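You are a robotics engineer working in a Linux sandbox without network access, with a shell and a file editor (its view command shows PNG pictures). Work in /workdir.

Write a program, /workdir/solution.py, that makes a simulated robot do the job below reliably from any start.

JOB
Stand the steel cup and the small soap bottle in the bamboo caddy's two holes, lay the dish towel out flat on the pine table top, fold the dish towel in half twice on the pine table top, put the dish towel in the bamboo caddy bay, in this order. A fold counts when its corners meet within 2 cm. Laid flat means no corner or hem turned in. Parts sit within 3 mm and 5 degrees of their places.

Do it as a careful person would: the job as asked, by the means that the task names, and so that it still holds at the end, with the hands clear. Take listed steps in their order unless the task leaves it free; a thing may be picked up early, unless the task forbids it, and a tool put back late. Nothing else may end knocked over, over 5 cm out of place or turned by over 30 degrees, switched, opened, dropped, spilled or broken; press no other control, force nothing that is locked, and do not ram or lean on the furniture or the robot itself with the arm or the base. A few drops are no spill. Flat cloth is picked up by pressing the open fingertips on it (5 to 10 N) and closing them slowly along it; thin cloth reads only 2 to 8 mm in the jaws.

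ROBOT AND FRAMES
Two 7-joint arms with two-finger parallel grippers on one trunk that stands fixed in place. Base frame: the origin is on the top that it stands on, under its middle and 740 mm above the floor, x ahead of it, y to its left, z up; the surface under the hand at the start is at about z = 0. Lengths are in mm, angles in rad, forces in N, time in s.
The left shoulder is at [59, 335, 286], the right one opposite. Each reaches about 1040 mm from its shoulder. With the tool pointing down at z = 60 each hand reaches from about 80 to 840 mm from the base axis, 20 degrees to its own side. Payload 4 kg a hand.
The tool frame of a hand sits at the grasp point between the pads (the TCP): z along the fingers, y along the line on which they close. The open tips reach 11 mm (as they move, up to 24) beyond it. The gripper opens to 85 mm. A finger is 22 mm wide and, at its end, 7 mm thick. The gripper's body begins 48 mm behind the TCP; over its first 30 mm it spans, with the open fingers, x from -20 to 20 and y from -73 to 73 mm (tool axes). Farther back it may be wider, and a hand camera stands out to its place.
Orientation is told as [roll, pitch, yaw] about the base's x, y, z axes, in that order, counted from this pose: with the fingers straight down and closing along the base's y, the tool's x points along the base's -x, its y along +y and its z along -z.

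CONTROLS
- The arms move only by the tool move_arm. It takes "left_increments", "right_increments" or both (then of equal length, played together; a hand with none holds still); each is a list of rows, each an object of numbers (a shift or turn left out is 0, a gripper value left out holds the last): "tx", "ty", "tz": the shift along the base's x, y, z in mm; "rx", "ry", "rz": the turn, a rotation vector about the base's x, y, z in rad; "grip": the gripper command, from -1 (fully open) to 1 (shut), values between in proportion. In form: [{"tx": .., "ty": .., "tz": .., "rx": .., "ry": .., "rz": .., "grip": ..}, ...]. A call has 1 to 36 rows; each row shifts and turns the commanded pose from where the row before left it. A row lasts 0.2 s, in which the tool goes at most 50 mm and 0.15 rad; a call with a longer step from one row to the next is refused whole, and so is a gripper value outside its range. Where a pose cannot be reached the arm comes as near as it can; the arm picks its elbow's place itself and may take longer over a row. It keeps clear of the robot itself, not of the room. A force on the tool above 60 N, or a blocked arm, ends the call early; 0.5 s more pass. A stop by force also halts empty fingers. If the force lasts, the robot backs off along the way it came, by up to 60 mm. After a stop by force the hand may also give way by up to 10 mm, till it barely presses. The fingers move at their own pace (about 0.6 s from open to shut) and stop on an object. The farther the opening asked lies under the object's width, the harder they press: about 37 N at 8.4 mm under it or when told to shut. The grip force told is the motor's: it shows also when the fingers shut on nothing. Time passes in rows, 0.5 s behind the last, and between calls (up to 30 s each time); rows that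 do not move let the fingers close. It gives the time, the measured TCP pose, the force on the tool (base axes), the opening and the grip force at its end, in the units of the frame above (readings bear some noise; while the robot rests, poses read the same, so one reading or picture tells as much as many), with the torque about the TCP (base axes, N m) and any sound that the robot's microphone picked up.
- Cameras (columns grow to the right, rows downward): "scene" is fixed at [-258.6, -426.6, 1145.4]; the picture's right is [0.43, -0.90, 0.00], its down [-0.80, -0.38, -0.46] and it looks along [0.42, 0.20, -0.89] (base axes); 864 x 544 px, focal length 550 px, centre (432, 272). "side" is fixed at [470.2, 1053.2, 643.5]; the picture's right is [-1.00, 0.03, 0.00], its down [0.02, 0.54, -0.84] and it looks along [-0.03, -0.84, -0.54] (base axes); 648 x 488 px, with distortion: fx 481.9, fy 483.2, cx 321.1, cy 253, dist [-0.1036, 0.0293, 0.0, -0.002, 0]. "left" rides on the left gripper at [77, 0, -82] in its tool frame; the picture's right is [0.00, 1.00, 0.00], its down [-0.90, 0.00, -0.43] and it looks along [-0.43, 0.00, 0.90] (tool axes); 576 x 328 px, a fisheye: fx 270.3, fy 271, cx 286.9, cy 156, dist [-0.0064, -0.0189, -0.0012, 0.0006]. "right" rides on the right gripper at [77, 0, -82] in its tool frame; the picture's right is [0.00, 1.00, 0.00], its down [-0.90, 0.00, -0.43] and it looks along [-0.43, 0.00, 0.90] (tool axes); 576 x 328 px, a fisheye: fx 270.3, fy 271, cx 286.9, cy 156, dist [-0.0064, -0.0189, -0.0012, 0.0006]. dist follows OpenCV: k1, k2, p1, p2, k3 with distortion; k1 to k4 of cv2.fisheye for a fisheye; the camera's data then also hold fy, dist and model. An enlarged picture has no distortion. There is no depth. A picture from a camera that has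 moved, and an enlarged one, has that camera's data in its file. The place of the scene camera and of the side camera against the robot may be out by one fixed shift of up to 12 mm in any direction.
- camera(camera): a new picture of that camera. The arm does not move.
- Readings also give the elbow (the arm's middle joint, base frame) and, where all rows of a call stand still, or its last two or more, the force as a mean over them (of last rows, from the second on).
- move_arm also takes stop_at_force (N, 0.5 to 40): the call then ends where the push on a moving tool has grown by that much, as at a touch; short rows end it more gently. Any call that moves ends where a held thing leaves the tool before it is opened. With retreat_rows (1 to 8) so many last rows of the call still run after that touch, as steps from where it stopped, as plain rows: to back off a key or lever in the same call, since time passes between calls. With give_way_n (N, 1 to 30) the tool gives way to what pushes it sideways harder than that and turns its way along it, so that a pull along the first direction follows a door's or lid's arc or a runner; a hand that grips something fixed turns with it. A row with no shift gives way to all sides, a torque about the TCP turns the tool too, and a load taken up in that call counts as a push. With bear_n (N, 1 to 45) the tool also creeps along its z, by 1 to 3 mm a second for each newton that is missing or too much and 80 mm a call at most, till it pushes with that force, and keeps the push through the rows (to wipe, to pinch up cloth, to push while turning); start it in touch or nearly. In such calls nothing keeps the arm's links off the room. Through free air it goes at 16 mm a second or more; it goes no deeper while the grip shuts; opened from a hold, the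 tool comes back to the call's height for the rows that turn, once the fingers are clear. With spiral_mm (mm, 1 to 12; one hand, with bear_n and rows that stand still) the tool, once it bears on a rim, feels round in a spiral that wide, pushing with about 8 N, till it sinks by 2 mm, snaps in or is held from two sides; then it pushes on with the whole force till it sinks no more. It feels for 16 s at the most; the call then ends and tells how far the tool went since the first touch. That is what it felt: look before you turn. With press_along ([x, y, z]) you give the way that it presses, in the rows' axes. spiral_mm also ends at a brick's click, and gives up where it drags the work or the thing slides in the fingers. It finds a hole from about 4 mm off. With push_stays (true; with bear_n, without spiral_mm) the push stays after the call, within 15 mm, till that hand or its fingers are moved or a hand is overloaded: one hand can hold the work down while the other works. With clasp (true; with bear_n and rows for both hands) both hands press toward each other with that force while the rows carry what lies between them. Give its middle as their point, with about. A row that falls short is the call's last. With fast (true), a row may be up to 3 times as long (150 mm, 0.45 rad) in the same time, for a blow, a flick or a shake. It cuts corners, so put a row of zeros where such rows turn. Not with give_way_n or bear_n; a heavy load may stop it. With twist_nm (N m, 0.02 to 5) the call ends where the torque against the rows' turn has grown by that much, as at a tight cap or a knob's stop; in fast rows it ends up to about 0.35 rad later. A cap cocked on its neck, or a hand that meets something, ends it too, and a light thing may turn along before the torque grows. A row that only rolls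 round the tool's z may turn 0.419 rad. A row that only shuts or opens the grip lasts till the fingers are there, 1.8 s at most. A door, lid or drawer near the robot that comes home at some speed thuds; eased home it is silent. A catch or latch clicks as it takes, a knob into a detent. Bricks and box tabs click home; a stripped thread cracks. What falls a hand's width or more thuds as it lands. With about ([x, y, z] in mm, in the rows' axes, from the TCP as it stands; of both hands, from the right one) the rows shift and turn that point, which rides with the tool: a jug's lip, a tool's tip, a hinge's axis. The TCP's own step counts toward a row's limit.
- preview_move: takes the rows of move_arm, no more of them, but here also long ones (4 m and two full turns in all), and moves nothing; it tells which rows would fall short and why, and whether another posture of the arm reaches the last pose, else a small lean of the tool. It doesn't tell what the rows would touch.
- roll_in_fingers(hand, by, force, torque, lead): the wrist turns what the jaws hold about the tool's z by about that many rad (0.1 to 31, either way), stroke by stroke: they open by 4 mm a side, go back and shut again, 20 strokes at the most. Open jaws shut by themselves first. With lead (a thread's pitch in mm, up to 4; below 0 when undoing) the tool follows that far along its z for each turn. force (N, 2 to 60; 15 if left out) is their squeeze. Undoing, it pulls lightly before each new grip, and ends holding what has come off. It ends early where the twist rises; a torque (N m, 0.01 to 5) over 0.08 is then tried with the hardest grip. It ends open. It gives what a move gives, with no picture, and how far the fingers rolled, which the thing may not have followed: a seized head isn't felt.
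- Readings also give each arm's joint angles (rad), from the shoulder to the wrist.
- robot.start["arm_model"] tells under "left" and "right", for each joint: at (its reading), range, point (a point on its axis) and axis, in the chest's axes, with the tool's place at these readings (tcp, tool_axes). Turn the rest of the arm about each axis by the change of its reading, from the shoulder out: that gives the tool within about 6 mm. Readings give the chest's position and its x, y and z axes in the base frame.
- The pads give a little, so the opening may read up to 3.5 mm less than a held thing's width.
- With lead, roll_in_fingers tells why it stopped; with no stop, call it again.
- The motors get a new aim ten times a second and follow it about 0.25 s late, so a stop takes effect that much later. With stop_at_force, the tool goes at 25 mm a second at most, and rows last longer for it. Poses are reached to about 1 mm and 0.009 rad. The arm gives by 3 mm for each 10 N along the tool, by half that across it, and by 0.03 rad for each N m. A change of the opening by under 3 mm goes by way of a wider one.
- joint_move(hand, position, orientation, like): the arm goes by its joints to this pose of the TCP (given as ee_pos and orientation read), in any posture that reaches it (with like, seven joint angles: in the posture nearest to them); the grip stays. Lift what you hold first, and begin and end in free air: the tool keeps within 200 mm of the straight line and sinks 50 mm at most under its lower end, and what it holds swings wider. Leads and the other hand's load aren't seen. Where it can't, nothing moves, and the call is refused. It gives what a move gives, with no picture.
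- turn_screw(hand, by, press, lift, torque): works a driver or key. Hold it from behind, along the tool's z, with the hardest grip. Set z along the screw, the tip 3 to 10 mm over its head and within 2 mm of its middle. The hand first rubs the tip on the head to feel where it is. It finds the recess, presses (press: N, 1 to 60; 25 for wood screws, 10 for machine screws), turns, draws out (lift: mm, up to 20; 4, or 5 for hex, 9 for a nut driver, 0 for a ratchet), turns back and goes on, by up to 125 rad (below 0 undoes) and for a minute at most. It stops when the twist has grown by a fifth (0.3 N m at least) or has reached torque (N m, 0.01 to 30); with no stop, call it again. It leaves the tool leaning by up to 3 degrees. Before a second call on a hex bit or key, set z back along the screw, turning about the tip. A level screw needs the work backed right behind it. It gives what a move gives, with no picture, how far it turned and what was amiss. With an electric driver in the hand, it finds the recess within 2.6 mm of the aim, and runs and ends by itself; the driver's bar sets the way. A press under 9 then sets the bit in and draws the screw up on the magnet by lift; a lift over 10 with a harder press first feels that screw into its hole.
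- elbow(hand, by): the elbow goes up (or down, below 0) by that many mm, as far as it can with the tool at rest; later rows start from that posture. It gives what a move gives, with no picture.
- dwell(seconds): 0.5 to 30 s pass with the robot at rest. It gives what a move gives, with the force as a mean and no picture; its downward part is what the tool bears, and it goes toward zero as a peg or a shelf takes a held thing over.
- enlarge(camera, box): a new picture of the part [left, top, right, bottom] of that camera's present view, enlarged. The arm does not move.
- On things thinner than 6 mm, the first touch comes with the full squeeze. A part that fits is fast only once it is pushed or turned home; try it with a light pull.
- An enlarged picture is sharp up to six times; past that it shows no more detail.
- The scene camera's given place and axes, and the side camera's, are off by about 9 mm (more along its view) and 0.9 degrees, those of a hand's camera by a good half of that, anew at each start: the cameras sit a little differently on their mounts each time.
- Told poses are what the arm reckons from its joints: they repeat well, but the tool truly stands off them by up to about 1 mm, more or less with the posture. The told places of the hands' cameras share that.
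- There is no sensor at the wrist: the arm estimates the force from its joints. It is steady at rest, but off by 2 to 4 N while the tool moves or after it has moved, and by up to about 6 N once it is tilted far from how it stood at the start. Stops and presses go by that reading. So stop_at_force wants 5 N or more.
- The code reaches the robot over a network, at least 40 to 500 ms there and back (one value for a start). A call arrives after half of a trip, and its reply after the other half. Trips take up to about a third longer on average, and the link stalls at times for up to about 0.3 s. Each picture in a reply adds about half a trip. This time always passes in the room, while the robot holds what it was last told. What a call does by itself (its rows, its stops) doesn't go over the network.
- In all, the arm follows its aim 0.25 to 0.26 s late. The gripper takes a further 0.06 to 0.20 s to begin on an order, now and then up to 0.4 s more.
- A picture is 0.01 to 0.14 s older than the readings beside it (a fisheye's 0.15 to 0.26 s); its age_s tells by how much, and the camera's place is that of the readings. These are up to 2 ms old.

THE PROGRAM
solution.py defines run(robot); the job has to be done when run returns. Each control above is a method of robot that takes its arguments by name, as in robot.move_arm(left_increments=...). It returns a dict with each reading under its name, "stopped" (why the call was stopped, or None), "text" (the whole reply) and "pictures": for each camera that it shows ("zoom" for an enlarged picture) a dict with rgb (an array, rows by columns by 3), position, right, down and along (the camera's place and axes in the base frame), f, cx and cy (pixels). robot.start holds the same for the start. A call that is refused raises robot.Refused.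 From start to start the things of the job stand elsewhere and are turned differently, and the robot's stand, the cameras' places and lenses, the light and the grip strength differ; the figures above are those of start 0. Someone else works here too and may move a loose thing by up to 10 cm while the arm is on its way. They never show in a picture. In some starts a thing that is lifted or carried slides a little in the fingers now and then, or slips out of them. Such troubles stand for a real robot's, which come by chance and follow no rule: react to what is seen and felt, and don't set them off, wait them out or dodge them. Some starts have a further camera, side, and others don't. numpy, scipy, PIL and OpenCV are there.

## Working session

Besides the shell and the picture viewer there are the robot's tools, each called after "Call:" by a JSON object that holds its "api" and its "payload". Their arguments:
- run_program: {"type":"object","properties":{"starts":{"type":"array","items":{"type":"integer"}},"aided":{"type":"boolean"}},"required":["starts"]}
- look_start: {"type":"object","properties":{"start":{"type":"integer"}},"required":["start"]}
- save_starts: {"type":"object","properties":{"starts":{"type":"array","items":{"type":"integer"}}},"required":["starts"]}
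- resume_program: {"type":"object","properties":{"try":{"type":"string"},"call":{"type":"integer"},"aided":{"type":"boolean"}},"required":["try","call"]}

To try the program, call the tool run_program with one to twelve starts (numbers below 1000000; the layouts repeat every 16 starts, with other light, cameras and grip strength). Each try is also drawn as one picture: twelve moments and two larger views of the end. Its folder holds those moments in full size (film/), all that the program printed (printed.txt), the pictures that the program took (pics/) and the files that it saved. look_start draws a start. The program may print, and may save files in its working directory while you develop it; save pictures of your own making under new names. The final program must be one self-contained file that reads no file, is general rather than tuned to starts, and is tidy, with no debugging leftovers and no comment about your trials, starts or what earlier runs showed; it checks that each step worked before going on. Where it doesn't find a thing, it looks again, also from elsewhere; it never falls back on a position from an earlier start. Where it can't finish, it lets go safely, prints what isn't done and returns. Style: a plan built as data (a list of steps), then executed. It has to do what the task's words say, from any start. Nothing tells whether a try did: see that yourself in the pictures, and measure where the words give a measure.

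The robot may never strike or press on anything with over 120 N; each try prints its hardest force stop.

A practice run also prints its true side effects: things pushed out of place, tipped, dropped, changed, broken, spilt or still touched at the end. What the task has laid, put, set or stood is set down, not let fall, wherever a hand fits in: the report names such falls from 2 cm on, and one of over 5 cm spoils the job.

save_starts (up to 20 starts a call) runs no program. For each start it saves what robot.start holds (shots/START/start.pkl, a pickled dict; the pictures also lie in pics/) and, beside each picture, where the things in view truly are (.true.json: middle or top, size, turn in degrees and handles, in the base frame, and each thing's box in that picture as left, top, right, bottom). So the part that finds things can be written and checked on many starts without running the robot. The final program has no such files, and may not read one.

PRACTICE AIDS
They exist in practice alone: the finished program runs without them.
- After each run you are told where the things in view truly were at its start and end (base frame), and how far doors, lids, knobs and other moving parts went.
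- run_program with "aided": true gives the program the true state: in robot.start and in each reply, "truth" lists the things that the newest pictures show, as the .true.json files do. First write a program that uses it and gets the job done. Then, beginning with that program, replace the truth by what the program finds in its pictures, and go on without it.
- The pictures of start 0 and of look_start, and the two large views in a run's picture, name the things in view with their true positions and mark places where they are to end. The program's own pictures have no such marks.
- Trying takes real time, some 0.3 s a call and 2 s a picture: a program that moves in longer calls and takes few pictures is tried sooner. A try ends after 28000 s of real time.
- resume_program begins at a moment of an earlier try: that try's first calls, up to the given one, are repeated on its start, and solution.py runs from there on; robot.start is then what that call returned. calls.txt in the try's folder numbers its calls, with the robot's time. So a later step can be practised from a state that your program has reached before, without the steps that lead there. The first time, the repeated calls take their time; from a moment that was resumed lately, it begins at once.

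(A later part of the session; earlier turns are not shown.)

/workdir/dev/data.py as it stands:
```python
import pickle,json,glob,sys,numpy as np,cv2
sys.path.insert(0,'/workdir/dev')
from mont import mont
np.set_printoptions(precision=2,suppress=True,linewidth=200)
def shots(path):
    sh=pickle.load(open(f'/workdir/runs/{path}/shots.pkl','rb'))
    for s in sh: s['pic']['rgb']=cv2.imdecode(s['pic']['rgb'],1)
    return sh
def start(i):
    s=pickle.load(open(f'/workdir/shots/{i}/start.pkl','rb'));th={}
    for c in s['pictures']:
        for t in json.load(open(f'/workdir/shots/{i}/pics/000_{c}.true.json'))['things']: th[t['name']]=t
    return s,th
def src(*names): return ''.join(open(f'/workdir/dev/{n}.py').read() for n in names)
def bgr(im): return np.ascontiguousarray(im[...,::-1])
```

Call:
{"api": "run_program", "payload": {"starts": [256,257,258,259,260,261,262,264,266,268,270,272], "aided": true}}

```text
start 256: the program ran to its end; ended at 357 s after 166 calls; force stops 0; side effects: none; picture: runs/045_start256/film.png
truly, at the start (base frame, mm): steel brush cup middle [531.0, -520.0, 43.0], turned -88.0 degrees; small soap bottle middle [174.0, -535.0, 59.0], turned -99.0 degrees; dish towel middle [457.0, 392.0, 24.0], its own corners [[326.0, 427.0, 3.0], [436.0, 393.0, 2.0], [599.0, 332.0, 15.0], [430.0, 287.0, 1.0]], 24% lying open; pine table top top [348.0, -25.0, 0.0], turned -90.0 degrees; bamboo caddy bay top [444.0, -345.0, 6.0], turned -90.0 degrees; bamboo caddy middle [408.0, -345.0, 20.0], turned -90.0 degrees
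truly, at the end (base frame, mm): steel brush cup middle [531.0, -520.0, 43.0], turned -88.0 degrees; small soap bottle middle [174.0, -535.0, 59.0], turned -99.0 degrees; dish towel middle [441.0, -361.0, 11.0], its own corners [[539.0, -435.0, 12.0], [538.0, -430.0, 8.0], [536.0, -437.0, 7.0], [523.0, -401.0, 7.0]], 26% lying open; pine table top top [348.0, -25.0, 0.0], turned -90.0 degrees; bamboo caddy bay top [444.0, -345.0, 6.0], turned -90.0 degrees; bamboo caddy middle [408.0, -345.0, 20.0], turned -90.0 degrees

start 257: the program ran to its end; ended at 295 s after 122 calls; force stops 0; side effects: none; picture: runs/045_start257/film.png
truly, at the start (base frame, mm): steel brush cup middle [255.0, -636.0, 43.0], turned -173.0 degrees; small soap bottle middle [391.0, -652.0, 59.0], turned 114.0 degrees; dish towel middle [516.0, 309.0, 19.0], its own corners [[417.0, 399.0, 6.0], [515.0, 321.0, 1.0], [626.0, 209.0, 2.0], [508.0, 268.0, 6.0]], 24% lying open; pine table top top [348.0, -125.0, 0.0], turned -90.0 degrees; bamboo caddy bay top [444.0, -445.0, 6.0], turned -90.0 degrees; bamboo caddy middle [408.0, -445.0, 20.0], turned -90.0 degrees
truly, at the end (base frame, mm): steel brush cup middle [255.0, -636.0, 43.0], turned -173.0 degrees; small soap bottle middle [391.0, -652.0, 59.0], turned 114.0 degrees; dish towel middle [519.0, 98.0, 6.0], its own corners [[460.0, 219.0, 1.0], [467.0, 210.0, 20.0], [472.0, 172.0, 39.0], [447.0, 15.0, 5.0]], 28% lying open; pine table top top [348.0, -125.0, 0.0], turned -90.0 degrees; bamboo caddy bay top [444.0, -445.0, 6.0], turned -90.0 degrees; bamboo caddy middle [408.0, -445.0, 20.0], turned -90.0 degrees

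start 258: the program ran to its end; ended at 316 s after 163 calls; force stops 0; side effects: none; picture: runs/045_start258/film.png
truly, at the start (base frame, mm): steel brush cup middle [405.0, -625.0, 43.0], turned -160.0 degrees; small soap bottle middle [73.0, -646.0, 59.0], turned 32.0 degrees; dish towel middle [489.0, 345.0, 28.0], its own corners [[371.0, 369.0, 2.0], [468.0, 346.0, 1.0], [609.0, 317.0, 2.0], [500.0, 234.0, 1.0]], 20% lying open; pine table top top [348.0, -125.0, 0.0], turned -90.0 degrees; bamboo caddy bay top [444.0, -445.0, 6.0], turned -90.0 degrees; bamboo caddy middle [408.0, -445.0, 20.0], turned -90.0 degrees
truly, at the end (base frame, mm): steel brush cup middle [405.0, -625.0, 43.0], turned -160.0 degrees; small soap bottle middle [73.0, -646.0, 59.0], turned 32.0 degrees; dish towel middle [444.0, -432.0, 10.0], its own corners [[546.0, -350.0, 7.0], [557.0, -366.0, 17.0], [519.0, -350.0, 19.0], [518.0, -361.0, 21.0]], 28% lying open; pine table top top [348.0, -125.0, 0.0], turned -90.0 degrees; bamboo caddy bay top [444.0, -445.0, 6.0], turned -90.0 degrees; bamboo caddy middle [408.0, -445.0, 20.0], turned -90.0 degrees

start 259: the program ran to its end; ended at 327 s after 163 calls; force stops 0; side effects: none; picture: runs/045_start259/film.png
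truly, at the start (base frame, mm): steel brush cup middle [450.0, -506.0, 43.0], turned 35.0 degrees; small soap bottle middle [264.0, -549.0, 59.0], turned -79.0 degrees; dish towel middle [429.0, 356.0, 21.0], its own corners [[301.0, 362.0, 6.0], [411.0, 359.0, 1.0], [559.0, 358.0, 4.0], [456.0, 241.0, 1.0]], 23% lying open; pine table top top [348.0, -25.0, 0.0], turned -90.0 degrees; bamboo caddy bay top [444.0, -345.0, 6.0], turned -90.0 degrees; bamboo caddy middle [408.0, -345.0, 20.0], turned -90.0 degrees
truly, at the end (base frame, mm): steel brush cup middle [450.0, -506.0, 43.0], turned 35.0 degrees; small soap bottle middle [264.0, -549.0, 59.0], turned -79.0 degrees; dish towel middle [468.0, -344.0, 18.0], its own corners [[560.0, -262.0, 15.0], [588.0, -336.0, 55.0], [568.0, -419.0, 49.0], [496.0, -250.0, 10.0]], 31% lying open; pine table top top [348.0, -25.0, 0.0], turned -90.0 degrees; bamboo caddy bay top [444.0, -345.0, 6.0], turned -90.0 degrees; bamboo caddy middle [408.0, -345.0, 20.0], turned -90.0 degrees

start 260: the program ran to its end; ended at 334 s after 129 calls; force stops 0; side effects: none; picture: runs/045_start260/film.png
truly, at the start (base frame, mm): steel brush cup middle [207.0, -421.0, 43.0], turned 118.0 degrees; small soap bottle middle [376.0, -436.0, 59.0], turned 106.0 degrees; dish towel middle [361.0, 504.0, 26.0], its own corners [[234.0, 499.0, 4.0], [341.0, 495.0, 1.0], [491.0, 505.0, 13.0], [338.0, 408.0, 1.0]], 24% lying open; pine table top top [298.0, 75.0, 0.0], turned -90.0 degrees; bamboo caddy bay top [394.0, -245.0, 6.0], turned -90.0 degrees; bamboo caddy middle [358.0, -245.0, 20.0], turned -90.0 degrees
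truly, at the end (base frame, mm): steel brush cup middle [207.0, -421.0, 43.0], turned 118.0 degrees; small soap bottle middle [376.0, -436.0, 59.0], turned 106.0 degrees; dish towel middle [510.0, 249.0, 14.0], its own corners [[358.0, 260.0, 8.0], [488.0, 149.0, 1.0], [626.0, 124.0, 1.0], [471.0, 224.0, 1.0]], 33% lying open; pine table top top [298.0, 75.0, 0.0], turned -90.0 degrees; bamboo caddy bay top [394.0, -245.0, 6.0], turned -90.0 degrees

start 261: the program ran to its end; ended at 361 s after 176 calls; force stops 0; side effects: none; picture: runs/045_start261/film.png
truly, at the start (base frame, mm): steel brush cup middle [511.0, -624.0, 43.0], turned -83.0 degrees; small soap bottle middle [326.0, -639.0, 59.0], turned 171.0 degrees; dish towel middle [491.0, 305.0, 20.0], its own corners [[368.0, 355.0, 2.0], [486.0, 304.0, 1.0], [605.0, 238.0, 3.0], [468.0, 216.0, 1.0]], 22% lying open; pine table top top [348.0, -125.0, 0.0], turned -90.0 degrees; bamboo caddy bay top [444.0, -445.0, 6.0], turned -90.0 degrees; bamboo caddy middle [408.0, -445.0, 20.0], turned -90.0 degrees
truly, at the end (base frame, mm): steel brush cup middle [511.0, -624.0, 43.0], turned -83.0 degrees; small soap bottle middle [326.0, -639.0, 59.0], turned 171.0 degrees; dish towel middle [473.0, -443.0, 24.0], its own corners [[539.0, -422.0, 27.0], [585.0, -404.0, 39.0], [606.0, -535.0, 23.0], [519.0, -383.0, 46.0]], 25% lying open; pine table top top [348.0, -125.0, 0.0], turned -90.0 degrees; bamboo caddy bay top [444.0, -445.0, 6.0], turned -90.0 degrees; bamboo caddy middle [408.0, -445.0, 20.0], turned -90.0 degrees

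start 262: the program ran to its end; ended at 391 s after 165 calls; force stops 0; side effects: none; picture: runs/045_start262/film.png
truly, at the start (base frame, mm): steel brush cup middle [312.0, -553.0, 43.0], turned 96.0 degrees; small soap bottle middle [421.0, -520.0, 59.0], turned 16.0 degrees; dish towel middle [428.0, 367.0, 25.0], its own corners [[299.0, 347.0, 6.0], [418.0, 357.0, 1.0], [559.0, 350.0, 2.0], [409.0, 278.0, 1.0]], 23% lying open; pine table top top [348.0, -25.0, 0.0], turned -90.0 degrees; bamboo caddy bay top [444.0, -345.0, 6.0], turned -90.0 degrees; bamboo caddy middle [408.0, -345.0, 20.0], turned -90.0 degrees
truly, at the end (base frame, mm): steel brush cup middle [312.0, -553.0, 43.0], turned 96.0 degrees; small soap bottle middle [421.0, -520.0, 59.0], turned 16.0 degrees; dish towel middle [459.0, -354.0, 13.0], its own corners [[562.0, -433.0, 8.0], [568.0, -409.0, 27.0], [551.0, -411.0, 7.0], [523.0, -425.0, 11.0]], 27% lying open; pine table top top [348.0, -25.0, 0.0], turned -90.0 degrees; bamboo caddy bay top [444.0, -345.0, 6.0], turned -90.0 degrees; bamboo caddy middle [408.0, -345.0, 20.0], turned -90.0 degrees

start 264: the program ran to its end; ended at 344 s after 168 calls; force stops 0; side effects: none; picture: runs/045_start264/film.png
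truly, at the start (base frame, mm): steel brush cup middle [456.0, -514.0, 43.0], turned 96.0 degrees; small soap bottle middle [241.0, -541.0, 59.0], turned -60.0 degrees; dish towel middle [453.0, 336.0, 19.0], its own corners [[319.0, 374.0, 3.0], [437.0, 335.0, 2.0], [588.0, 300.0, 2.0], [407.0, 240.0, 2.0]], 26% lying open; pine table top top [348.0, -25.0, 0.0], turned -90.0 degrees; bamboo caddy bay top [444.0, -345.0, 6.0], turned -90.0 degrees; bamboo caddy middle [408.0, -345.0, 20.0], turned -90.0 degrees
truly, at the end (base frame, mm): steel brush cup middle [456.0, -514.0, 43.0], turned 96.0 degrees; small soap bottle middle [241.0, -541.0, 59.0], turned -60.0 degrees; dish towel middle [443.0, -338.0, 10.0], its own corners [[553.0, -263.0, 7.0], [561.0, -279.0, 20.0], [532.0, -271.0, 13.0], [522.0, -272.0, 20.0]], 28% lying open; pine table top top [348.0, -25.0, 0.0], turned -90.0 degrees; bamboo caddy bay top [444.0, -345.0, 6.0], turned -90.0 degrees; bamboo caddy middle [408.0, -345.0, 20.0], turned -90.0 degrees

start 266: the program ran to its end; ended at 415 s after 193 calls; force stops 0; side effects: none; picture: runs/045_start266/film.png
truly, at the start (base frame, mm): steel brush cup middle [411.0, -551.0, 43.0], turned -179.0 degrees; small soap bottle middle [249.0, -564.0, 59.0], turned -72.0 degrees; dish towel middle [500.0, 409.0, 20.0], its own corners [[367.0, 424.0, 4.0], [493.0, 410.0, 2.0], [641.0, 384.0, 4.0], [450.0, 324.0, 2.0]], 26% lying open; pine table top top [348.0, -25.0, 0.0], turned -90.0 degrees; bamboo caddy bay top [444.0, -345.0, 6.0], turned -90.0 degrees; bamboo caddy middle [408.0, -345.0, 20.0], turned -90.0 degrees
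truly, at the end (base frame, mm): steel brush cup middle [411.0, -551.0, 43.0], turned -179.0 degrees; small soap bottle middle [249.0, -564.0, 59.0], turned -72.0 degrees; dish towel middle [445.0, -349.0, 10.0], its own corners [[555.0, -299.0, 10.0], [543.0, -296.0, 7.0], [537.0, -272.0, 10.0], [550.0, -280.0, 7.0]], 29% lying open; pine table top top [348.0, -25.0, 0.0], turned -90.0 degrees; bamboo caddy bay top [444.0, -345.0, 6.0], turned -90.0 degrees; bamboo caddy middle [408.0, -345.0, 20.0], turned -90.0 degrees

start 268: the program ran to its end; ended at 345 s after 124 calls; force stops 0; side effects: none; picture: runs/045_start268/film.png
truly, at the start (base frame, mm): steel brush cup middle [400.0, -443.0, 43.0], turned -71.0 degrees; small soap bottle middle [196.0, -406.0, 59.0], turned 54.0 degrees; dish towel middle [541.0, 448.0, 26.0], its own corners [[407.0, 469.0, 5.0], [528.0, 453.0, 1.0], [681.0, 418.0, 2.0], [549.0, 363.0, 1.0]], 21% lying open; pine table top top [348.0, 75.0, 0.0], turned -90.0 degrees; bamboo caddy bay top [444.0, -245.0, 6.0], turned -90.0 degrees; bamboo caddy middle [408.0, -245.0, 20.0], turned -90.0 degrees
truly, at the end (base frame, mm): steel brush cup middle [400.0, -443.0, 43.0], turned -71.0 degrees; small soap bottle middle [196.0, -406.0, 59.0], turned 54.0 degrees; dish towel middle [524.0, 208.0, 8.0], its own corners [[464.0, 326.0, 1.0], [460.0, 316.0, 12.0], [484.0, 322.0, 5.0], [507.0, 117.0, 3.0]], 28% lying open; pine table top top [348.0, 75.0, 0.0], turned -90.0 degrees; bamboo caddy bay top [444.0, -245.0, 6.0], turned -90.0 degrees; bamboo caddy middle [408.0, -245.0, 20.0], turned -90.0 degrees

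start 270: the program ran to its end; ended at 417 s after 196 calls; force stops 0; side effects: none; picture: runs/045_start270/film.png
truly, at the start (base frame, mm): steel brush cup middle [190.0, -455.0, 43.0], turned -100.0 degrees; small soap bottle middle [418.0, -464.0, 59.0], turned -103.0 degrees; dish towel middle [415.0, 440.0, 26.0], its own corners [[283.0, 442.0, 3.0], [406.0, 467.0, 1.0], [548.0, 437.0, 4.0], [418.0, 376.0, 4.0]], 20% lying open; pine table top top [348.0, 25.0, 0.0], turned -90.0 degrees; bamboo caddy bay top [444.0, -295.0, 6.0], turned -90.0 degrees; bamboo caddy middle [408.0, -295.0, 20.0], turned -90.0 degrees
truly, at the end (base frame, mm): steel brush cup middle [190.0, -455.0, 43.0], turned -100.0 degrees; small soap bottle middle [418.0, -464.0, 59.0], turned -103.0 degrees; dish towel middle [445.0, -296.0, 13.0], its own corners [[532.0, -232.0, 14.0], [538.0, -230.0, 10.0], [539.0, -217.0, 8.0], [564.0, -245.0, 8.0]], 26% lying open; pine table top top [348.0, 25.0, 0.0], turned -90.0 degrees; bamboo caddy bay top [444.0, -295.0, 6.0], turned -90.0 degrees; bamboo caddy middle [408.0, -295.0, 20.0], turned -90.0 degrees

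start 272: the program ran to its end; ended at 294 s after 144 calls; force stops 0; side effects: none; picture: runs/045_start272/film.png
truly, at the start (base frame, mm): steel brush cup middle [531.0, -520.0, 43.0], turned -88.0 degrees; small soap bottle middle [174.0, -535.0, 59.0], turned -99.0 degrees; dish towel middle [457.0, 392.0, 24.0], its own corners [[326.0, 427.0, 3.0], [436.0, 393.0, 2.0], [599.0, 332.0, 15.0], [430.0, 287.0, 1.0]], 24% lying open; pine table top top [348.0, -25.0, 0.0], turned -90.0 degrees; bamboo caddy bay top [444.0, -345.0, 6.0], turned -90.0 degrees; bamboo caddy middle [408.0, -345.0, 20.0], turned -90.0 degrees
truly, at the end (base frame, mm): steel brush cup middle [531.0, -520.0, 43.0], turned -88.0 degrees; small soap bottle middle [174.0, -535.0, 59.0], turned -99.0 degrees; dish towel middle [468.0, -341.0, 19.0], its own corners [[548.0, -268.0, 30.0], [582.0, -323.0, 34.0], [588.0, -433.0, 59.0], [523.0, -271.0, 28.0]], 29% lying open; pine table top top [348.0, -25.0, 0.0], turned -90.0 degrees; bamboo caddy bay top [444.0, -345.0, 6.0], turned -90.0 degrees; bamboo caddy middle [408.0, -345.0, 20.0], turned -90.0 degrees
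```

```bash
cd /workdir && ls runs | tail -3; python tmp/fs.py 045; cat tmp/fs.py
```

```text
045_start268
045_start270
045_start272
--- 256
{inset2: 66, bite2: B51, face: -1}
#3:0.24 pull #5:0.74 L0 #9:0.93 f2.9 z[2,1,5,1] L2 #13:1.0 f1.0 z[1,16,1,4]
  fold1  #17 L c1 mv(135,  2,z18) top( -7, 12,z 1) | R mv(131, -4,z 2) top(  3,  4,z 1) P 22 5 box[422. 156.]
  grip2  #19 L c1 mv(  0,  0,z18) top( -7, 12,z 1) | R mv( 10, 18,z23) top(  8, -1,z10) P 22 15 
  fold2  #23 a@(460, 239,z 1) b( -2, -7,z 7) c( -8, -5,z10) d( -2, -4,z10) top 17 ALL 13 box[212. 154.]
   X stance [ 0.   0.4 -0.2]
   scooped 4.3
  grip3  #26 a@(460, 239,z 1) b( -3, -7,z 7) c( -8, -5,z10) d( -2, -5,z10) top 31 ALL 13 
  hang   #27 a@(599,-438,z62) b(  8, 23,z53) c( -8, 18,z48) d(-21, 26,z55) top 257 ALL 34 
  in     #28 a@(539,-435,z13) b( -1,  5,z 8) c( -3, -2,z 7) d(-16, 34,z 7) top 53 ALL 38 
  stow   #29 a@(539,-435,z12) b( -1,  5,z 8) c( -3, -2,z 7) d(-16, 34,z 7) top 30 ALL 38 box[217. 160.]
--- 257
{inset2: 58, bite2: B51, face: -1}
#4:0.24 pull #6:0.44 L0 #9:0.82 f5.6 z[4,1,5,1] L2 #13:1.0 f1.0 z[3,18,1,1]
  fold1  #17 L c1 mv(152,  6,z20) top( -6,  9,z 1) | R mv(132,  5,z 3) top(  2,  1,z 1) P 22 3 box[426. 153.]
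  grip2  #19 L c1 mv(  0,  0,z20) top( -6,  9,z 1) | R mv(  9, 28,z10) top(  2,  0,z 1) P 22 9 
  fold2  #23 a@(460, 219,z 1) b(  7, -9,z20) c( 12,-47,z39) d(-13,-204,z 5) top 39 ALL 204 box[256. 156.]
--- 258
{inset2: 58, bite2: B51, face: 1}
#3:0.2 pull #5:0.73 L0 #9:0.97 f2.9 z[1,1,4,1] L2 #13:1.0 f0.4 z[7,11,7,3]
  fold1  #17 L c1 mv(130,  2,z12) top(  4,  5,z 1) | R mv(127,  0,z 3) top(  4,  5,z 1) P 13 7 box[423. 153.]
  grip2  #19 L c1 mv(  0,  0,z12) top(  4,  5,z 1) | R mv(  3, 26,z22) top(  8, -1,z12) P 13 13 
  fold2  #23 a@(463, 215,z 1) b( -6, -4,z 2) c(-10, -2,z 3) d( -7, -8,z11) top 21 ALL 15 box[210. 153.]
   X stance [0.  0.4 0.2]
   scooped 3.3
  grip3  #26 a@(463, 210,z 1) b( -6, -4,z 3) c(-10, -5,z 4) d( -9,-13,z11) top 26 ALL 19 
  hang   #27 a@(558,-361,z42) b( 37,  1,z35) c( 27,  5,z74) d( 48,  2,z78) top 257 ALL 60 
  in     #28 a@(546,-350,z 7) b( 11,-16,z17) c(-27,  0,z20) d(-28,-11,z21) top 48 ALL 41 
  stow   #29 a@(546,-350,z 7) b( 11,-16,z17) c(-27,  0,z19) d(-28,-11,z21) top 32 ALL 41 box[236. 159.]
--- 259
{inset2: 58, bite2: B51, face: 1}
#3:0.23 pull #5:0.79 L0 #9:0.88 f8.3 z[10,1,9,3] L2 #13:0.99 f0.7 z[3,7,1,11]
  fold1  #17 L c1 mv(134,  2,z 8) top(  1, -3,z 1) | R mv(130,  0,z 3) top(  3,  0,z 1) P 8 4 box[420. 150.]
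  grip2  #19 L c1 mv(  0,  0,z 8) top(  1, -3,z 1) | R mv(  8, 31,z 8) top( -2, 11,z15) P 8 13 
  fold2  #23 a@(459, 233,z 1) b( -2,  3,z 4) c(  0,  6,z 7) d( -6,-24,z 8) top 30 ALL 31 box[214. 152.]
   X stance [0.  0.4 0. ]
   scooped 2.0
  grip3  #26 a@(459, 233,z 1) b( -2,  3,z 4) c(  0,  6,z 8) d( -6,-24,z 8) top 33 ALL 31 
  hang   #27 a@(600,-277,z12) b( -9,-89,z 1) c( 18,-100,z 1) d( 32,  6,z80) top 249 ALL 133 
  in     #28 a@(560,-262,z14) b( 21,-73,z60) c(  9,-154,z53) d(-64, 12,z10) top 60 ALL 186 
  stow   #29 a@(560,-262,z15) b( 28,-74,z55) c(  8,-157,z49) d(-64, 12,z10) top 55 ALL 188 box[299. 196.]
--- 260
{inset2: 66, bite2: B50, face: 1}
#3:0.24 pull #5:0.66 L0 TROUBLE the towel is not in the fingers #9:0.25 pull #11:0.39 L1 TROUBLE the towel is not in the fingers #15:0.25 pull #17:0.34 TROUBLE the towel is not in the fingers END 
--- 261
{inset2: 66, bite2: B50, face: 1}
#3:0.22 pull #5:0.43 pull #7:0.74 L0 #11:0.82 f11.9 z[3,1,10,1] L2 #15:0.97 f1.0 z[4,19,1,3]
  fold1  #19 L c1 mv(130,  2,z21) top( -7, 21,z 1) | R mv(132, -4,z 3) top(  7, 10,z 1) P 30 12 box[424. 157.]
  grip2  #21 L c1 mv( -1, -5,z21) top( -7, 22,z 1) | R mv( 30, 30,z48) top( -3, 14,z35) P 31 19 
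  fold2  #25 a@(460, 209,z 1) b(  2,-16,z16) c( -1,  9,z 6) d( 22,-33,z31) top 40 ALL 54 box[219. 152.]
   X stance [0.  0.4 0.2]
   scooped 2.3
  grip3  #28 a@(461, 209,z 1) b(  1,-16,z16) c(  1, 10,z 6) d( 21,-34,z32) top 32 ALL 55 
  hang   #29 a@(622,-412,z42) b(-35,  8,z 1) c( 12,-81,z 1) d( 39, 33,z74) top 252 ALL 138 
  in     #30 a@(538,-422,z28) b( 47, 18,z39) c( 67,-114,z25) d(-20, 39,z47) top 51 ALL 177 
  stow   #32 a@(539,-422,z27) b( 46, 18,z39) c( 67,-113,z23) d(-20, 39,z46) top 51 ALL 177 box[268. 193.]
--- 262
{inset2: 58, bite2: B50, face: -1}
#3:0.23 pull #5:0.53 L0 #8:0.74 L2 #12:0.99 f1.5 z[5,10,2,1]
  fold1  #16 L c1 mv(135, -3,z12) top(  7,  9,z 1) | R mv(150, -7,z 6) top(  5,  5,z 4) P 16 7 box[422. 153.]
  grip2  #18 L c1 mv( -1, -5,z12) top(  6,  9,z 1) | R mv( 26, 33,z36) top( -5,  1,z16) P 15 21 
  fold2  #22 a@(464, 231,z 1) b( -9, -8,z 2) c( -7,  5,z 1) d( -7, -4,z 4) top 25 ALL 13 box[213. 154.]
   X stance [ 0.   0.4 -0.2]
   scooped 1.9
  grip3  #25 a@(464, 231,z 1) b( -8, -8,z 2) c( -7,  5,z 1) d( -7, -4,z 4) top 30 ALL 13 
  hang   #26 a@(601,-417,z36) b( 20, 19,z 8) c( -1, 12,z45) d(-27, 17,z63) top 250 ALL 72 
  in     #27 a@(562,-433,z 8) b(  6, 24,z27) c(-11, 22,z 7) d(-39,  8,z11) top 53 ALL 50 
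  stow   #28 a@(562,-433,z 8) b(  6, 24,z27) c(-11, 22,z 7) d(-39,  8,z11) top 53 ALL 50 box[252. 164.]
--- 264
{inset2: 66, bite2: B51, face: 1}
#3:0.26 pull #5:0.78 L0 #9:0.94 f1.9 z[1,1,7,4] L2 #13:0.99 f1.1 z[4,13,1,9]
  fold1  #17 L c1 mv(131,  1,z15) top(  1,  4,z 1) | R mv(131, -2,z 5) top(  3,  4,z 3) P 15 5 box[423. 154.]
  grip2  #19 L c1 mv(  0,  0,z15) top(  1,  4,z 1) | R mv(  8, 25,z24) top(  3,  3,z14) P 15 11 
  fold2  #23 a@(461, 233,z 1) b( -4, -3,z 6) c(-13, -4,z 8) d(-11,-13,z12) top 17 ALL 20 box[208. 158.]
   X stance [0.  0.4 0. ]
   scooped 3.6
  grip3  #26 a@(462, 228,z 1) b( -4, -3,z 6) c(-13, -5,z 7) d(-12,-18,z13) top 29 ALL 25 
  hang   #27 a@(589,-268,z30) b( 38, -9,z25) c( 31,  1,z60) d( 36,  1,z73) top 254 ALL 56 
  in     #28 a@(553,-263,z 7) b(  8,-16,z21) c(-21, -8,z13) d(-31, -9,z20) top 40 ALL 40 
  stow   #29 a@(553,-263,z 7) b(  8,-16,z20) c(-21, -8,z13) d(-31, -9,z20) top 25 ALL 40 box[236. 158.]
--- 266
{inset2: 66, bite2: B51, face: 1}
#3:0.26 pull #5:0.58 L0 #9:0.82 f11.2 z[3,1,4,1] L2 #13:0.99 f2.0 z[4,10,2,1] L2 #17:1.0 f1.0 z[2,1,1,20]
  fold1  #21 L c0 mv(110, -7,z 5) top(  5, -5,z 3) | R mv(137, -9,z22) top( -7,-11,z 2) P 7 24 box[427. 154.]
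  grip2  #23 L c0 mv(  0,  0,z 5) top(  5, -5,z 3) | R mv( 26, 27,z37) top(  6,-14,z 2) P 7 38 
  fold2  #27 a@(459, 218,z 1) b( -5,  4,z 3) c( -3, -9,z 4) d(-17,-10,z24) top 27 ALL 30 box[211. 169.]
   X stance [0.  0.4 0. ]
   scooped 3.6
  grip3  #30 a@(459, 218,z 1) b( -5,  4,z 3) c( -3, -9,z 4) d(-18,-10,z24) top 26 ALL 31 
  hang   #31 a@(618,-306,z39) b( 10,  0,z30) c( -6,  8,z44) d( 21, 35,z58) top 253 ALL 46 
  in     #32 a@(543,-296,z 7) b( 12, -3,z10) c(  7, 16,z 7) d( -6, 24,z10) top 39 ALL 32 
  stow   #33 a@(543,-296,z 7) b( 12, -3,z10) c(  7, 16,z 7) d( -6, 24,z10) top 30 ALL 32 box[223. 172.]
--- 268
{inset2: 66, bite2: B51, face: 1}
#3:0.21 pull #5:0.46 L0 #8:0.67 L2 #14:0.99 f0.6 z[2,10,5,1]
  fold1  #18 L c1 mv(131,  1,z12) top(  4, 10,z 2) | R mv(128,  0,z 3) top(  2,  7,z 1) P 15 8 box[423. 154.]
  grip2  #20 L c1 mv(  1,  0,z12) top(  3, 10,z 2) | R mv( -3, 28,z 3) top(  3,  8,z 1) P 14 9 
  fold2  #24 a@(464, 326,z 1) b( -4,-10,z12) c( 20, -4,z 5) d( 43,-209,z 3) top 33 ALL 213 box[262. 164.]
--- 270
{inset2: 66, bite2: B50, face: 1}
#3:0.2 pull #5:0.33 pull #8:0.54 L0 TROUBLE the arms have no room to lift the towel #11:0.55 L2 #15:0.9 f3.2 z[5,1,1,1] L2 #20:0.98 f0.4 z[1,8,3,1]
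  fold1  #24 L c2 mv(144,  8,z 4) top(  3, -3,z 1) | R mv(131, -2,z10) top(  6, -8,z 3) P 12 5 box[417. 154.]
  grip2  #26 L c2 mv(  0, -2,z 3) top(  3, -3,z 1) | R mv( 15, 26,z42) top(  6, -9,z 5) P 39 5 
  fold2  #30 a@(460, 273,z 1) b( -3,  2,z 3) c( -9,  0,z 6) d( -1, -3,z13) top 23 ALL 12 box[210. 153.]
   X stance [0.  0.4 0. ]
   scooped 3.6
  grip3  #33 a@(459, 270,z 1) b( -2,  3,z 3) c( -9,  0,z 5) d( -1, -3,z11) top 27 ALL 10 
  hang   #34 a@(598,-251,z18) b(  4, 24,z49) c( 12, 15,z51) d( 21, 14,z60) top 247 ALL 49 
  in     #35 a@(564,-245,z 8) b(-25, 27,z 9) c(-27, 15,z11) d(-32, 12,z14) top 39 ALL 37 
  stow   #36 a@(564,-245,z 8) b(-25, 28,z 8) c(-26, 15,z10) d(-32, 13,z14) top 33 ALL 38 box[222. 164.]
--- 272
{inset2: 58, bite2: B50, face: 1}
#3:0.24 pull #5:0.67 L2 #9:1.0 f1.1 z[1,17,1,7]
  fold1  #13 L c1 mv(138,  4,z19) top(-12,  9,z 1) | R mv(129, -3,z 2) top(  5, -5,z 1) P 23 7 box[422. 156.]
  grip2  #15 L c1 mv(  0, -1,z19) top(-12,  9,z 1) | R mv( 18, 19,z14) top(  4,  3,z 3) P 23 12 
  fold2  #19 a@(453, 222,z 1) b(  2, -2,z 7) c(  2, 10,z13) d( 12,  6,z11) top 21 ALL 17 box[214. 156.]
   X stance [0.  0.4 0. ]
   scooped 2.1
  grip3  #22 a@(454, 222,z 1) b(  2, -3,z 7) c(  1,  9,z13) d( 10,  5,z12) top 29 ALL 16 
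  hang   #23 a@(610,-283,z17) b(  1,-23,z 1) c( -6,-78,z 4) d( 39,  5,z58) top 244 ALL 109 
  in     #24 a@(547,-268,z30) b( 35,-55,z34) c( 41,-164,z59) d(-25, -3,z28) top 59 ALL 177 
  stow   #25 a@(548,-268,z30) b( 34,-55,z34) c( 40,-165,z59) d(-25, -3,z28) top 59 ALL 177 box[284. 197.]
import sys,re,glob,numpy as np
# fs.py run [starts]: compact fold log, corners relative to the bottom ones
for d in sorted(glob.glob(f'/workdir/runs/{sys.argv[1]}_start*')):
    s=d.split('start')[1]
    if len(sys.argv)>2 and s not in sys.argv[2:]: continue
    L=open(d+'/notes.txt').read().replace('np.float64','').splitlines(); print('---',s); stage=0; sp=[]; flat=None
    for l in L:
        m=re.match(r'(== )?(\w+) #(\d+) @(\d+) (\d+) ((?:-?\d+ -?\d+ -?\d+\|?){4}) o ([\d.]+) top (\d+) P (\d+) (\d+) ALL (\d+) ?(.*)',l)
        if not m:
            if l[0]=='{': print(re.sub(r'Bite\(depth=(\d+).*?\)',r'B\1',l).replace("'",''))
            elif l.startswith(('TROUB','END')): (sp.append if not stage else print)(l[:70])
            elif l.startswith('pull'): sp.append('pull')
            elif l.startswith('lay'): sp.append('L'+str(l.count("'")//2))
            elif l.startswith(('scooped','X')): print('  ',l)
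            continue
        tag=m[2]; c=np.array([p.split() for p in m[6].split('|')],int)
        if tag=='spread':
            if stage: stage=0; sp=[]
            f=re.search(r'flaw([\d.]+)',l); sp.append(f"#{m[3]}:{m[7]}"+(f" f{f[1]} z{c[:,2].tolist()}".replace(', ',',') if f else '')); flat=c; continue
        if tag in('mid','grip1') and not stage:
            stage=1; print(' '.join(sp)); sp=[]; o=np.argsort(flat[:,0]); nr,fr=o[:2],o[2:]; nl,nr_=nr[np.argsort(-flat[nr,1])]; fl,fr_=fr[np.argsort(-flat[fr,1])]; prev=flat
        if tag=='land2': stage=2
        if not stage or (tag=='mid' and stage<2) or tag in('hang1','opened','grip1','land2'): continue
        F=lambda a,b:f"({c[a,0]-c[b,0]:3d},{c[a,1]-c[b,1]:3d},z{c[a,2]:2d})"
        if tag=='land2': stage=2
        if stage<2: print(f"  {tag:7s}#{m[3]} L c{nl} mv({c[nl,0]-prev[nl,0]:3d},{c[nl,1]-prev[nl,1]:3d},z{c[nl,2]:2d}) top{F(fl,nl)} | R mv({c[nr_,0]-prev[nr_,0]:3d},{c[nr_,1]-prev[nr_,1]:3d},z{c[nr_,2]:2d}) top{F(fr_,nr_)} P {m[9]} {m[10]}",m[12][6:])
        else: print(f"  {tag:7s}#{m[3]} a@({c[fl,0]:3d},{c[fl,1]:4d},z{c[fl,2]:2d}) b{F(nl,fl)} c{F(nr_,fl)} d{F(fr_,fl)} top {m[8]} ALL {m[11]}",m[12][6:] if m[1] else '')
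        prev=c
        if tag=='fold1': stage=1.5
    if sp: print(' '.join(sp))
```

```bash
cd /workdir && for r in 034 035 036 037 038 039 040 041 042 043 044; do for f in runs/${r}_start*/notes.txt; do s=$(dirname $f); a=$(grep -E "^(== )?(fold2|grip3|hang|in|stow) " $f | sed -E 's/^(== )?([a-z0-9]+) #([0-9]+) .* top ([0-9]+) P .* ALL ([0-9]+).*/\2#\3:\5(t\4)/' | tr '\n' ' '); [ -n "$a" ] && echo "${s#runs/} $a"; done; done 2>/dev/null | cut -c1-170; sed -n '/putting the towel/,$p' dev/p8_v5.py
```

```text
034_start131 == fold2 call 19 221 549 234 1|555 222 1|538 231 21|519 211 7 o 0.25 top 35 s 13 28 31 38 
038_start144 fold2#48:27(t27) in#54:30(t47) stow#55:30(t46) 
038_start145 fold2#35:29(t44) in#41:36(t57) stow#42:35(t46) 
038_start146 fold2#28:20(t22) 
038_start148 fold2#35:44(t47) in#41:24(t53) stow#42:24(t53) 
038_start153 fold2#36:27(t37) in#42:77(t64) stow#43:76(t47) 
038_start155 fold2#32:21(t26) in#38:19(t48) stow#39:19(t37) 
038_start156 fold2#40:52(t36) in#46:40(t50) stow#47:40(t49) 
038_start158 fold2#41:64(t34) in#47:64(t53) stow#48:64(t38) 
039_start160 fold2#29:41(t65) in#34:56(t59) stow#35:56(t59) 
039_start161 fold2#35:17(t25) 
039_start162 fold2#28:29(t30) in#33:48(t51) stow#34:47(t42) 
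039_start163 fold2#30:78(t33) in#35:87(t53) stow#36:87(t52) 
039_start166 fold2#28:28(t36) in#33:33(t45) stow#34:32(t44) 
039_start168 fold2#28:46(t21) in#33:52(t43) stow#34:52(t43) 
039_start169 fold2#28:12(t28) in#33:68(t41) stow#34:68(t41) 
039_start172 fold2#35:28(t27) in#40:27(t42) stow#41:26(t42) 
039_start174 fold2#39:84(t47) 
039_start175 fold2#35:60(t32) in#40:59(t53) stow#41:59(t45) 
040_start179 fold2#25:156(t45) in#31:147(t51) stow#32:147(t52) 
040_start182 fold2#25:40(t24) 
040_start184 fold2#24:85(t40) in#30:295(t57) stow#31:296(t56) 
040_start190 fold2#27:48(t34) 
041_start195 fold2#34:25(t30) in#41:268(t70) stow#42:272(t69) 
041_start200 fold2#26:23(t24) in#33:263(t57) stow#34:263(t56) 
041_start201 fold2#35:38(t30) in#42:18(t37) stow#43:18(t22) 
042_start208 fold2#29:75(t21) 
042_start210 fold2#26:185(t43) 
042_start211 fold2#28:82(t55) 
042_start212 fold2#26:41(t38) in#31:42(t46) stow#32:42(t36) 
042_start213 fold2#31:44(t42) in#36:37(t46) stow#37:38(t39) 
042_start214 fold2#30:161(t42) 
042_start216 fold2#25:32(t42) in#30:36(t46) stow#31:36(t32) 
042_start218 fold2#21:290(t33) 
042_start219 fold2#33:19(t23) 
042_start220 fold2#41:60(t40) 
043_start224 fold2#28:30(t25) grip3#33:35(t39) in#35:44(t41) stow#36:43(t29) 
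043_start225 fold2#19:40(t30) grip3#24:49(t45) in#26:83(t49) stow#27:80(t39) 
043_start226 fold2#24:16(t29) grip3#29:11(t45) in#31:61(t50) stow#32:62(t41) 
043_start227 fold2#23:21(t28) grip3#28:24(t47) in#30:46(t65) stow#31:45(t41) 
043_start228 fold2#29:74(t32) 
043_start229 fold2#27:38(t31) grip3#32:37(t30) in#34:39(t47) stow#35:38(t47) 
043_start230 fold2#29:28(t32) grip3#34:31(t41) in#36:37(t45) stow#37:37(t44) 
043_start232 fold2#25:21(t21) grip3#30:30(t36) in#32:40(t38) stow#33:37(t28) 
043_start233 fold2#27:18(t25) grip3#32:18(t35) in#34:17(t39) stow#35:17(t31) 
043_start234 fold2#19:18(t21) grip3#24:19(t39) in#26:14(t42) stow#27:15(t25) 
043_start236 fold2#28:28(t22) grip3#33:23(t66) in#35:264(t66) stow#37:266(t67) 
043_start238 fold2#24:21(t32) grip3#29:38(t50) in#31:55(t55) stow#32:54(t57) 
044_start240 fold2#22:24(t18) grip3#26:54(t49) in#28:132(t50) stow#29:144(t35) 
044_start241 fold2#34:58(t36) grip3#38:57(t45) in#40:49(t57) stow#41:62(t45) 
044_start243 fold2#24:33(t30) grip3#28:51(t59) in#30:63(t58) stow#31:37(t37) 
044_start244 fold2#23:31(t26) grip3#27:49(t52) in#29:60(t55) stow#30:25(t39) 
044_start246 fold2#22:12(t15) grip3#26:67(t59) in#28:171(t59) stow#29:177(t36) 
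044_start248 fold2#31:42(t39) grip3#35:54(t50) in#37:180(t60) stow#38:186(t45) 
044_start250 fold2#20:40(t26) grip3#24:52(t63) in#26:188(t59) stow#27:194(t47) 
044_start252 fold2#20:186(t39) 
044_start254 fold2#27:29(t31) grip3#31:40(t54) in#33:45(t60) stow#34:53(t51) 
# ---------------------------------------------------------------- putting the towel in the bay

TWIST_GAP = 80.0
INTO_BAY = ((190, 56), (90, 62), (20, 56), (-32, 16))


class Stower:
    """Turns the folded towel to lie like the bay, takes it by its folded side and draws it over the caddy's rim."""

    def __init__(self, hands):
        self.hands, self.body, self.site = hands, hands.body, hands.site

    def turn_round(self):
        """Turns the folded towel on the table, under the open fingertips, so that its folded side faces the caddy."""
        hands, body, hand = self.hands, self.body, "left"
        middle, _, _, along = hands.survey().box()
        caddy = self.site.caddy
        spin, goal = wrap(caddy.yaw + np.pi - bearing(along)), caddy.place(BAY_MIDDLE + [0, 400])

        def ways():
            for heading in sorted(np.arange(-np.pi, np.pi, np.pi / 4) + bearing(along), key=lambda h: abs(wrap(h + spin / 2))):
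                press = [tips_at(middle + k * (goal - middle), 4 * LAYER, grip_frame(heading + k * spin), TWIST_GAP)
                         for k in (0, 0.5, 1)]
                yield [press[0].shifted(RISE * UP, FULL_GAP), press[0]], with_rise(press[1:])

        hands.park(other_hand(hand))
        plan = body.choose(hand, ways(), 12)
        if not plan:
            raise Trouble("the folded towel is out of reach")
        body.reach(hand, *plan)
        turning = densify([plan[0][1], *plan[1][:2]], 8, 0.07)
        hands.touch(hand, plan[0][1].shifted(-4 * LAYER * UP, TWIST_GAP))
        body.play({hand: [STILL] * 2 + [{**row_between(a, b), "tz": 0.0} for a, b in zip(turning, turning[1:])]}, bear_n=6)
        hands.spot = goal
        hands.rise([hand])

    def drawing(self, pinch, tilt, lean):
        """Poses that take the pinched side over the rim and lay it down in the bay."""
        caddy = self.site.caddy
        back = across(toward(caddy.yaw))
        R = tipped(tipped(pinch.turned(back), back, tilt), AHEAD, lean)
        return [pinch.closing(0, 24)] + [tips_at(caddy.place(BAY_MIDDLE + [0, v]), z, R) for v, z in INTO_BAY]

    def stow(self):
        hands, body, hand = self.hands, self.body, "right"
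        hands.park("left")
        self.site.inspect_caddy()
        cloth = hands.survey()
        middle, _, _, along = cloth.box()
        inward = across(along * np.sign(along @ AHEAD))
        body.target = "caddy"
        hands.park("left")
        plan = hands.plan(hand, ((pinch, self.drawing(pinch, *stance), stance) for stance in product((V["tilt3"], 0.4), (0, 0.15))
                                 for pinch in pinches(hand, cloth.edge_at(middle, -inward), inward, V["bite3"], SQUARE[:3])))
        if not plan:
            raise Trouble("the folded towel is out of reach")
        hands.set_on(*plan[:2])
        hands.close(plan[0])
        watch("grip3", hand)  # dev
        note("X stance", plan[2])  # dev
        path = self.drawing(plan[0], *plan[2])
        body.move({hand: path[:3]}, stride=12)
        watch("rim", hand)  # dev
        hands.check_holds([hand])
        body.move({hand: path[3:]}, stride=9, rest=1)
        watch("in", hand)  # dev
        hands.spot = self.site.caddy.place(BAY_MIDDLE)
        hands.draw_out([hand], 40)
        body.target = None
```

```bash
cd /workdir && sed -n '/putting the towel/,$p' dev/p8_v2.py; cat tmp/raw.py; for s in 038_start144 038_start153 038_start155 039_start162 039_start169 039_start172 042_start216 042_start212; do echo $s; grep -E "^(== )?(fold2|in|stow) " runs/$s/notes.txt | cut -c1-140; done
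```

```text
# ---------------------------------------------------------------- putting the towel in the bay

SCOOP_SLOPE, SCOOP_GAP, ANCHOR_INSET = 0.6, 40.0, 90.0
INTO_BAY = ((200, 55, SCOOP_SLOPE), (60, 58, 0.8), (-20, 45, 1.05), (-80, 28, 1.25))


def sloping(xy, z, heading, inward, slope, gap=0.0):
    """The pose that has the fingers sloping down in a direction, and the lower one's tip over a point."""
    R = tipped(grip_frame(heading), inward, np.pi / 2 - slope)
    return tips_at(xy + gap / 2 * np.sin(slope) * inward, z, R, gap)


class Stower:
    """Takes the folded towel by its last fold and draws it over the caddy's rim, so that its layers trail together."""

    def __init__(self, hands):
        self.hands, self.body, self.site = hands, hands.body, hands.site

    def scooping(self, fold, inward, heading):
        return [sloping(fold + depth * inward, z, heading, inward, SCOOP_SLOPE, SCOOP_GAP)
                for depth, z in ((-25, 70), (-15, 0), (V["scoop"], 0))]

    def drawing(self, inward, heading, aside):
        """Poses that take the held fold into the bay, and the open fingers out of it."""
        caddy = self.site.caddy
        back = across(toward(caddy.yaw))
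        heading += wrap(bearing(back) - bearing(inward))
        poses = [sloping(caddy.place(BAY_MIDDLE + [aside, v]), z, heading, back, slope) for v, z, slope in INTO_BAY]
        out = poses[-1].shifted(-45 * poses[-1].R[:, 2], 20)
        return [*poses, out, out.shifted(30 * UP, FULL_GAP)]

    def anchor(self, hand, place, inward):
        """Holds the towel down with the shut fingers."""
        def ways():
            for tilt, heading in product((0.3, 0.15, 0.45), (0.0, 0.6, -0.6, np.pi)):
                R = tipped(grip_frame(heading), -inward, tilt)
                yield [tips_at(place, 90, R), tips_at(place, 0, R)], ()

        plan = self.body.choose(hand, ways(), 10)
        if not plan:
            raise Trouble("the towel is out of reach")
        self.body.reach(hand, plan[0])
        self.hands.touch(hand, plan[0][1])

    def scoop(self, hand, fold, inward, heading):
        """Slides the lower finger under the fold and closes the upper one on it."""
        body = self.body
        _, down, under = self.scooping(fold, inward, heading)
        self.hands.touch(hand, down)
        lift = (body.pose(hand).p[2] + 0.8 - down.p[2]) * UP
        body.move({hand: [down.shifted(lift), under.shifted(lift)]}, stride=3, rest=1)
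        watch("under", hand)  # dev
        body.move({hand: [sloping(fold + V["scoop"] * inward, 3, heading, inward, SCOOP_SLOPE, gap).shifted(lift, gap)
                          for gap in np.linspace(SCOOP_GAP, 0, 7)[1:]]}, rest=3)
        note("scooped", body.gap(hand))  # dev
        self.hands.check_holds([hand])

    def stow(self):
        hands, body, hand = self.hands, self.body, "right"
        hands.park("left")
        self.site.inspect_caddy()
        cloth = hands.survey()
        middle, _, _, outward = cloth.box()
        fold, inward = cloth.edge_at(middle, outward), -outward
        body.target = "caddy"
        hands.park(hand)
        self.anchor("left", fold + ANCHOR_INSET * inward, inward)
        headings = sorted(wrap(bearing(inward) + np.array([-0.5, 0.5]) * np.pi), key=abs)
        plan = body.choose(hand, ((self.scooping(fold, inward, heading)[:1],
                                   self.scooping(fold, inward, heading)[1:] + self.drawing(inward, heading, aside), heading, aside)
                                  for heading, aside in product(headings, (0, 20, 36, -20))), 8)
        if not plan:
            raise Trouble("the towel's fold is out of reach")
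        body.reach(hand, *plan[:2])
        self.scoop(hand, fold, inward, plan[2])
        hands.rise(["left"])
        path = self.drawing(inward, *plan[2:])
        body.move({hand: [body.pose(hand).shifted(at(15 * outward, 20)), *path[:2]]}, stride=12)
        watch("rim", hand)  # dev
        body.move({hand: path[2:-2]}, stride=9, rest=1)
        watch("in", hand)  # dev
        body.play({hand: [{"grip": grip_for(gap)} for gap in (10, 16, 20)]})
        body.move({hand: path[-2:]}, stride=10)
        body.target, hands.spot = None, self.site.caddy.place(BAY_MIDDLE)
import sys; sys.path.insert(0,'/workdir/dev')
from data import *
# raw.py cols size run[:tags] ...
cols,size=map(int,sys.argv[1:3]); ims=[]
for a in sys.argv[3:]:
    r,_,tags=a.partition(':'); r=r.replace('.','_start')
    for k,s in enumerate(shots(r)):
        if tags and s['tag'] not in tags.split(',') and str(k) not in tags.split(','): continue
        im=bgr(s['pic']['rgb']); im=cv2.resize(im,(size,int(size*im.shape[0]/im.shape[1])),interpolation=cv2.INTER_AREA); cv2.putText(im,f"{r.replace('_start','.')} {k} {s['tag']}",(4,16),0,.5,(255,255,0),1); ims.append(im)
mont(ims,'/workdir/tmp/a.png',cols,size); print(len(ims))
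038_start144
== fold2 #48 @264 569 304 218 5|311 219 4|305 207 27|306 211 6 o 0.26 top 27 P 7 21 ALL 27 A0.26 box[211. 158.]
in #54 @296 644 375 -264 46|381 -258 46|365 -267 22|371 -253 22 o 0.24 top 47 P 8 15 ALL 30 
== stow #55 @303 661 380 -271 45|385 -264 45|369 -273 21|376 -259 21 o 0.25 top 46 P 9 16 ALL 30 A0.26 box[204. 160.]
038_start153
== fold2 #36 @223 453 328 190 2|341 196 2|332 180 21|349 192 4 o 0.26 top 37 P 14 27 ALL 27 A0.26 box[209. 156.]
in #42 @264 539 348 -401 47|357 -401 44|305 -426 8|367 -405 48 o 0.26 top 64 P 9 77 ALL 77 
== stow #43 @274 558 348 -404 46|358 -404 43|306 -428 8|368 -409 47 o 0.27 top 47 P 10 76 ALL 76 A0.30 box[214. 210.]
038_start155
== fold2 #32 @175 359 318 196 4|320 197 3|329 192 10|332 198 19 o 0.27 top 26 P 2 11 ALL 21 A0.26 box[208. 159.]
in #38 @206 424 308 -402 18|317 -409 33|317 -409 18|320 -403 24 o 0.23 top 48 P 19 9 ALL 19 
== stow #39 @214 440 311 -405 18|320 -413 33|320 -413 19|324 -406 25 o 0.24 top 37 P 19 10 ALL 19 A0.27 box[207. 171.]
039_start162
== fold2 #28 @126 256 350 188 4|347 195 6|339 188 4|359 207 13 o 0.27 top 30 P 8 29 ALL 29 A0.27 box[222. 153.]
in #33 @150 317 396 -352 31|393 -351 30|367 -361 9|399 -355 44 o 0.26 top 51 P 3 48 ALL 48 
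== stow #34 @159 340 401 -361 30|398 -360 28|371 -369 9|404 -365 42 o 0.26 top 42 P 4 47 ALL 47 A0.27 box[204. 178.]
039_start169
== fold2 #28 @153 344 318 216 3|319 214 1|318 212 7|329 217 6 o 0.26 top 28 P 3 12 ALL 12 A0.27 box[211. 153.]
in #33 @181 420 316 -403 23|323 -402 38|318 -466 16|328 -404 28 o 0.23 top 41 P 17 64 ALL 68 
== stow #34 @190 439 320 -412 23|328 -411 38|321 -475 15|332 -413 27 o 0.24 top 41 P 17 64 ALL 68 A0.26 box[203. 167.]
039_start172
== fold2 #35 @169 361 333 351 1|346 343 3|319 348 8|325 339 8 o 0.27 top 27 P 15 11 ALL 28 A0.26 box[213. 156.]
in #40 @191 412 370 -150 38|383 -152 35|364 -157 22|364 -163 19 o 0.24 top 42 P 13 7 ALL 27 
== stow #41 @196 426 374 -158 36|387 -160 33|368 -164 21|368 -170 18 o 0.25 top 42 P 13 7 ALL 26 A0.28 box[214. 168.]
042_start216
== fold2 #25 @137 298 540 184 1|554 171 2|545 182 1|524 172 14 o 0.26 top 42 P 19 27 ALL 32 A0.26 box[216. 152.]
in #30 @160 347 541 -272 10|548 -281 8|540 -260 7|536 -293 20 o 0.26 top 46 P 12 36 ALL 36 
== stow #31 @168 366 541 -271 10|548 -281 8|540 -260 7|536 -293 20 o 0.28 top 32 P 12 36 ALL 36 A0.28 box[214. 163.]
042_start212
== fold2 #26 @144 325 488 302 3|498 262 3|490 274 1|489 268 12 o 0.27 top 38 P 41 13 ALL 41 A0.26 box[208. 176.]
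in #31 @168 381 493 -158 11|505 -177 10|498 -159 7|497 -199 20 o 0.25 top 46 P 22 42 ALL 42 
== stow #32 @176 398 493 -158 11|505 -177 10|498 -160 7|497 -199 20 o 0.26 top 36 P 22 41 ALL 42 A0.28 box[216. 166.]
```

```bash
cd /workdir && python tmp/raw.py 4 480 038.144:stow 038.153:stow 038.155:stow 039.162:stow 039.169:stow 039.172:stow 042.216:stow 042.212:stow 2>&1 | tail -3
```

```text
8
```

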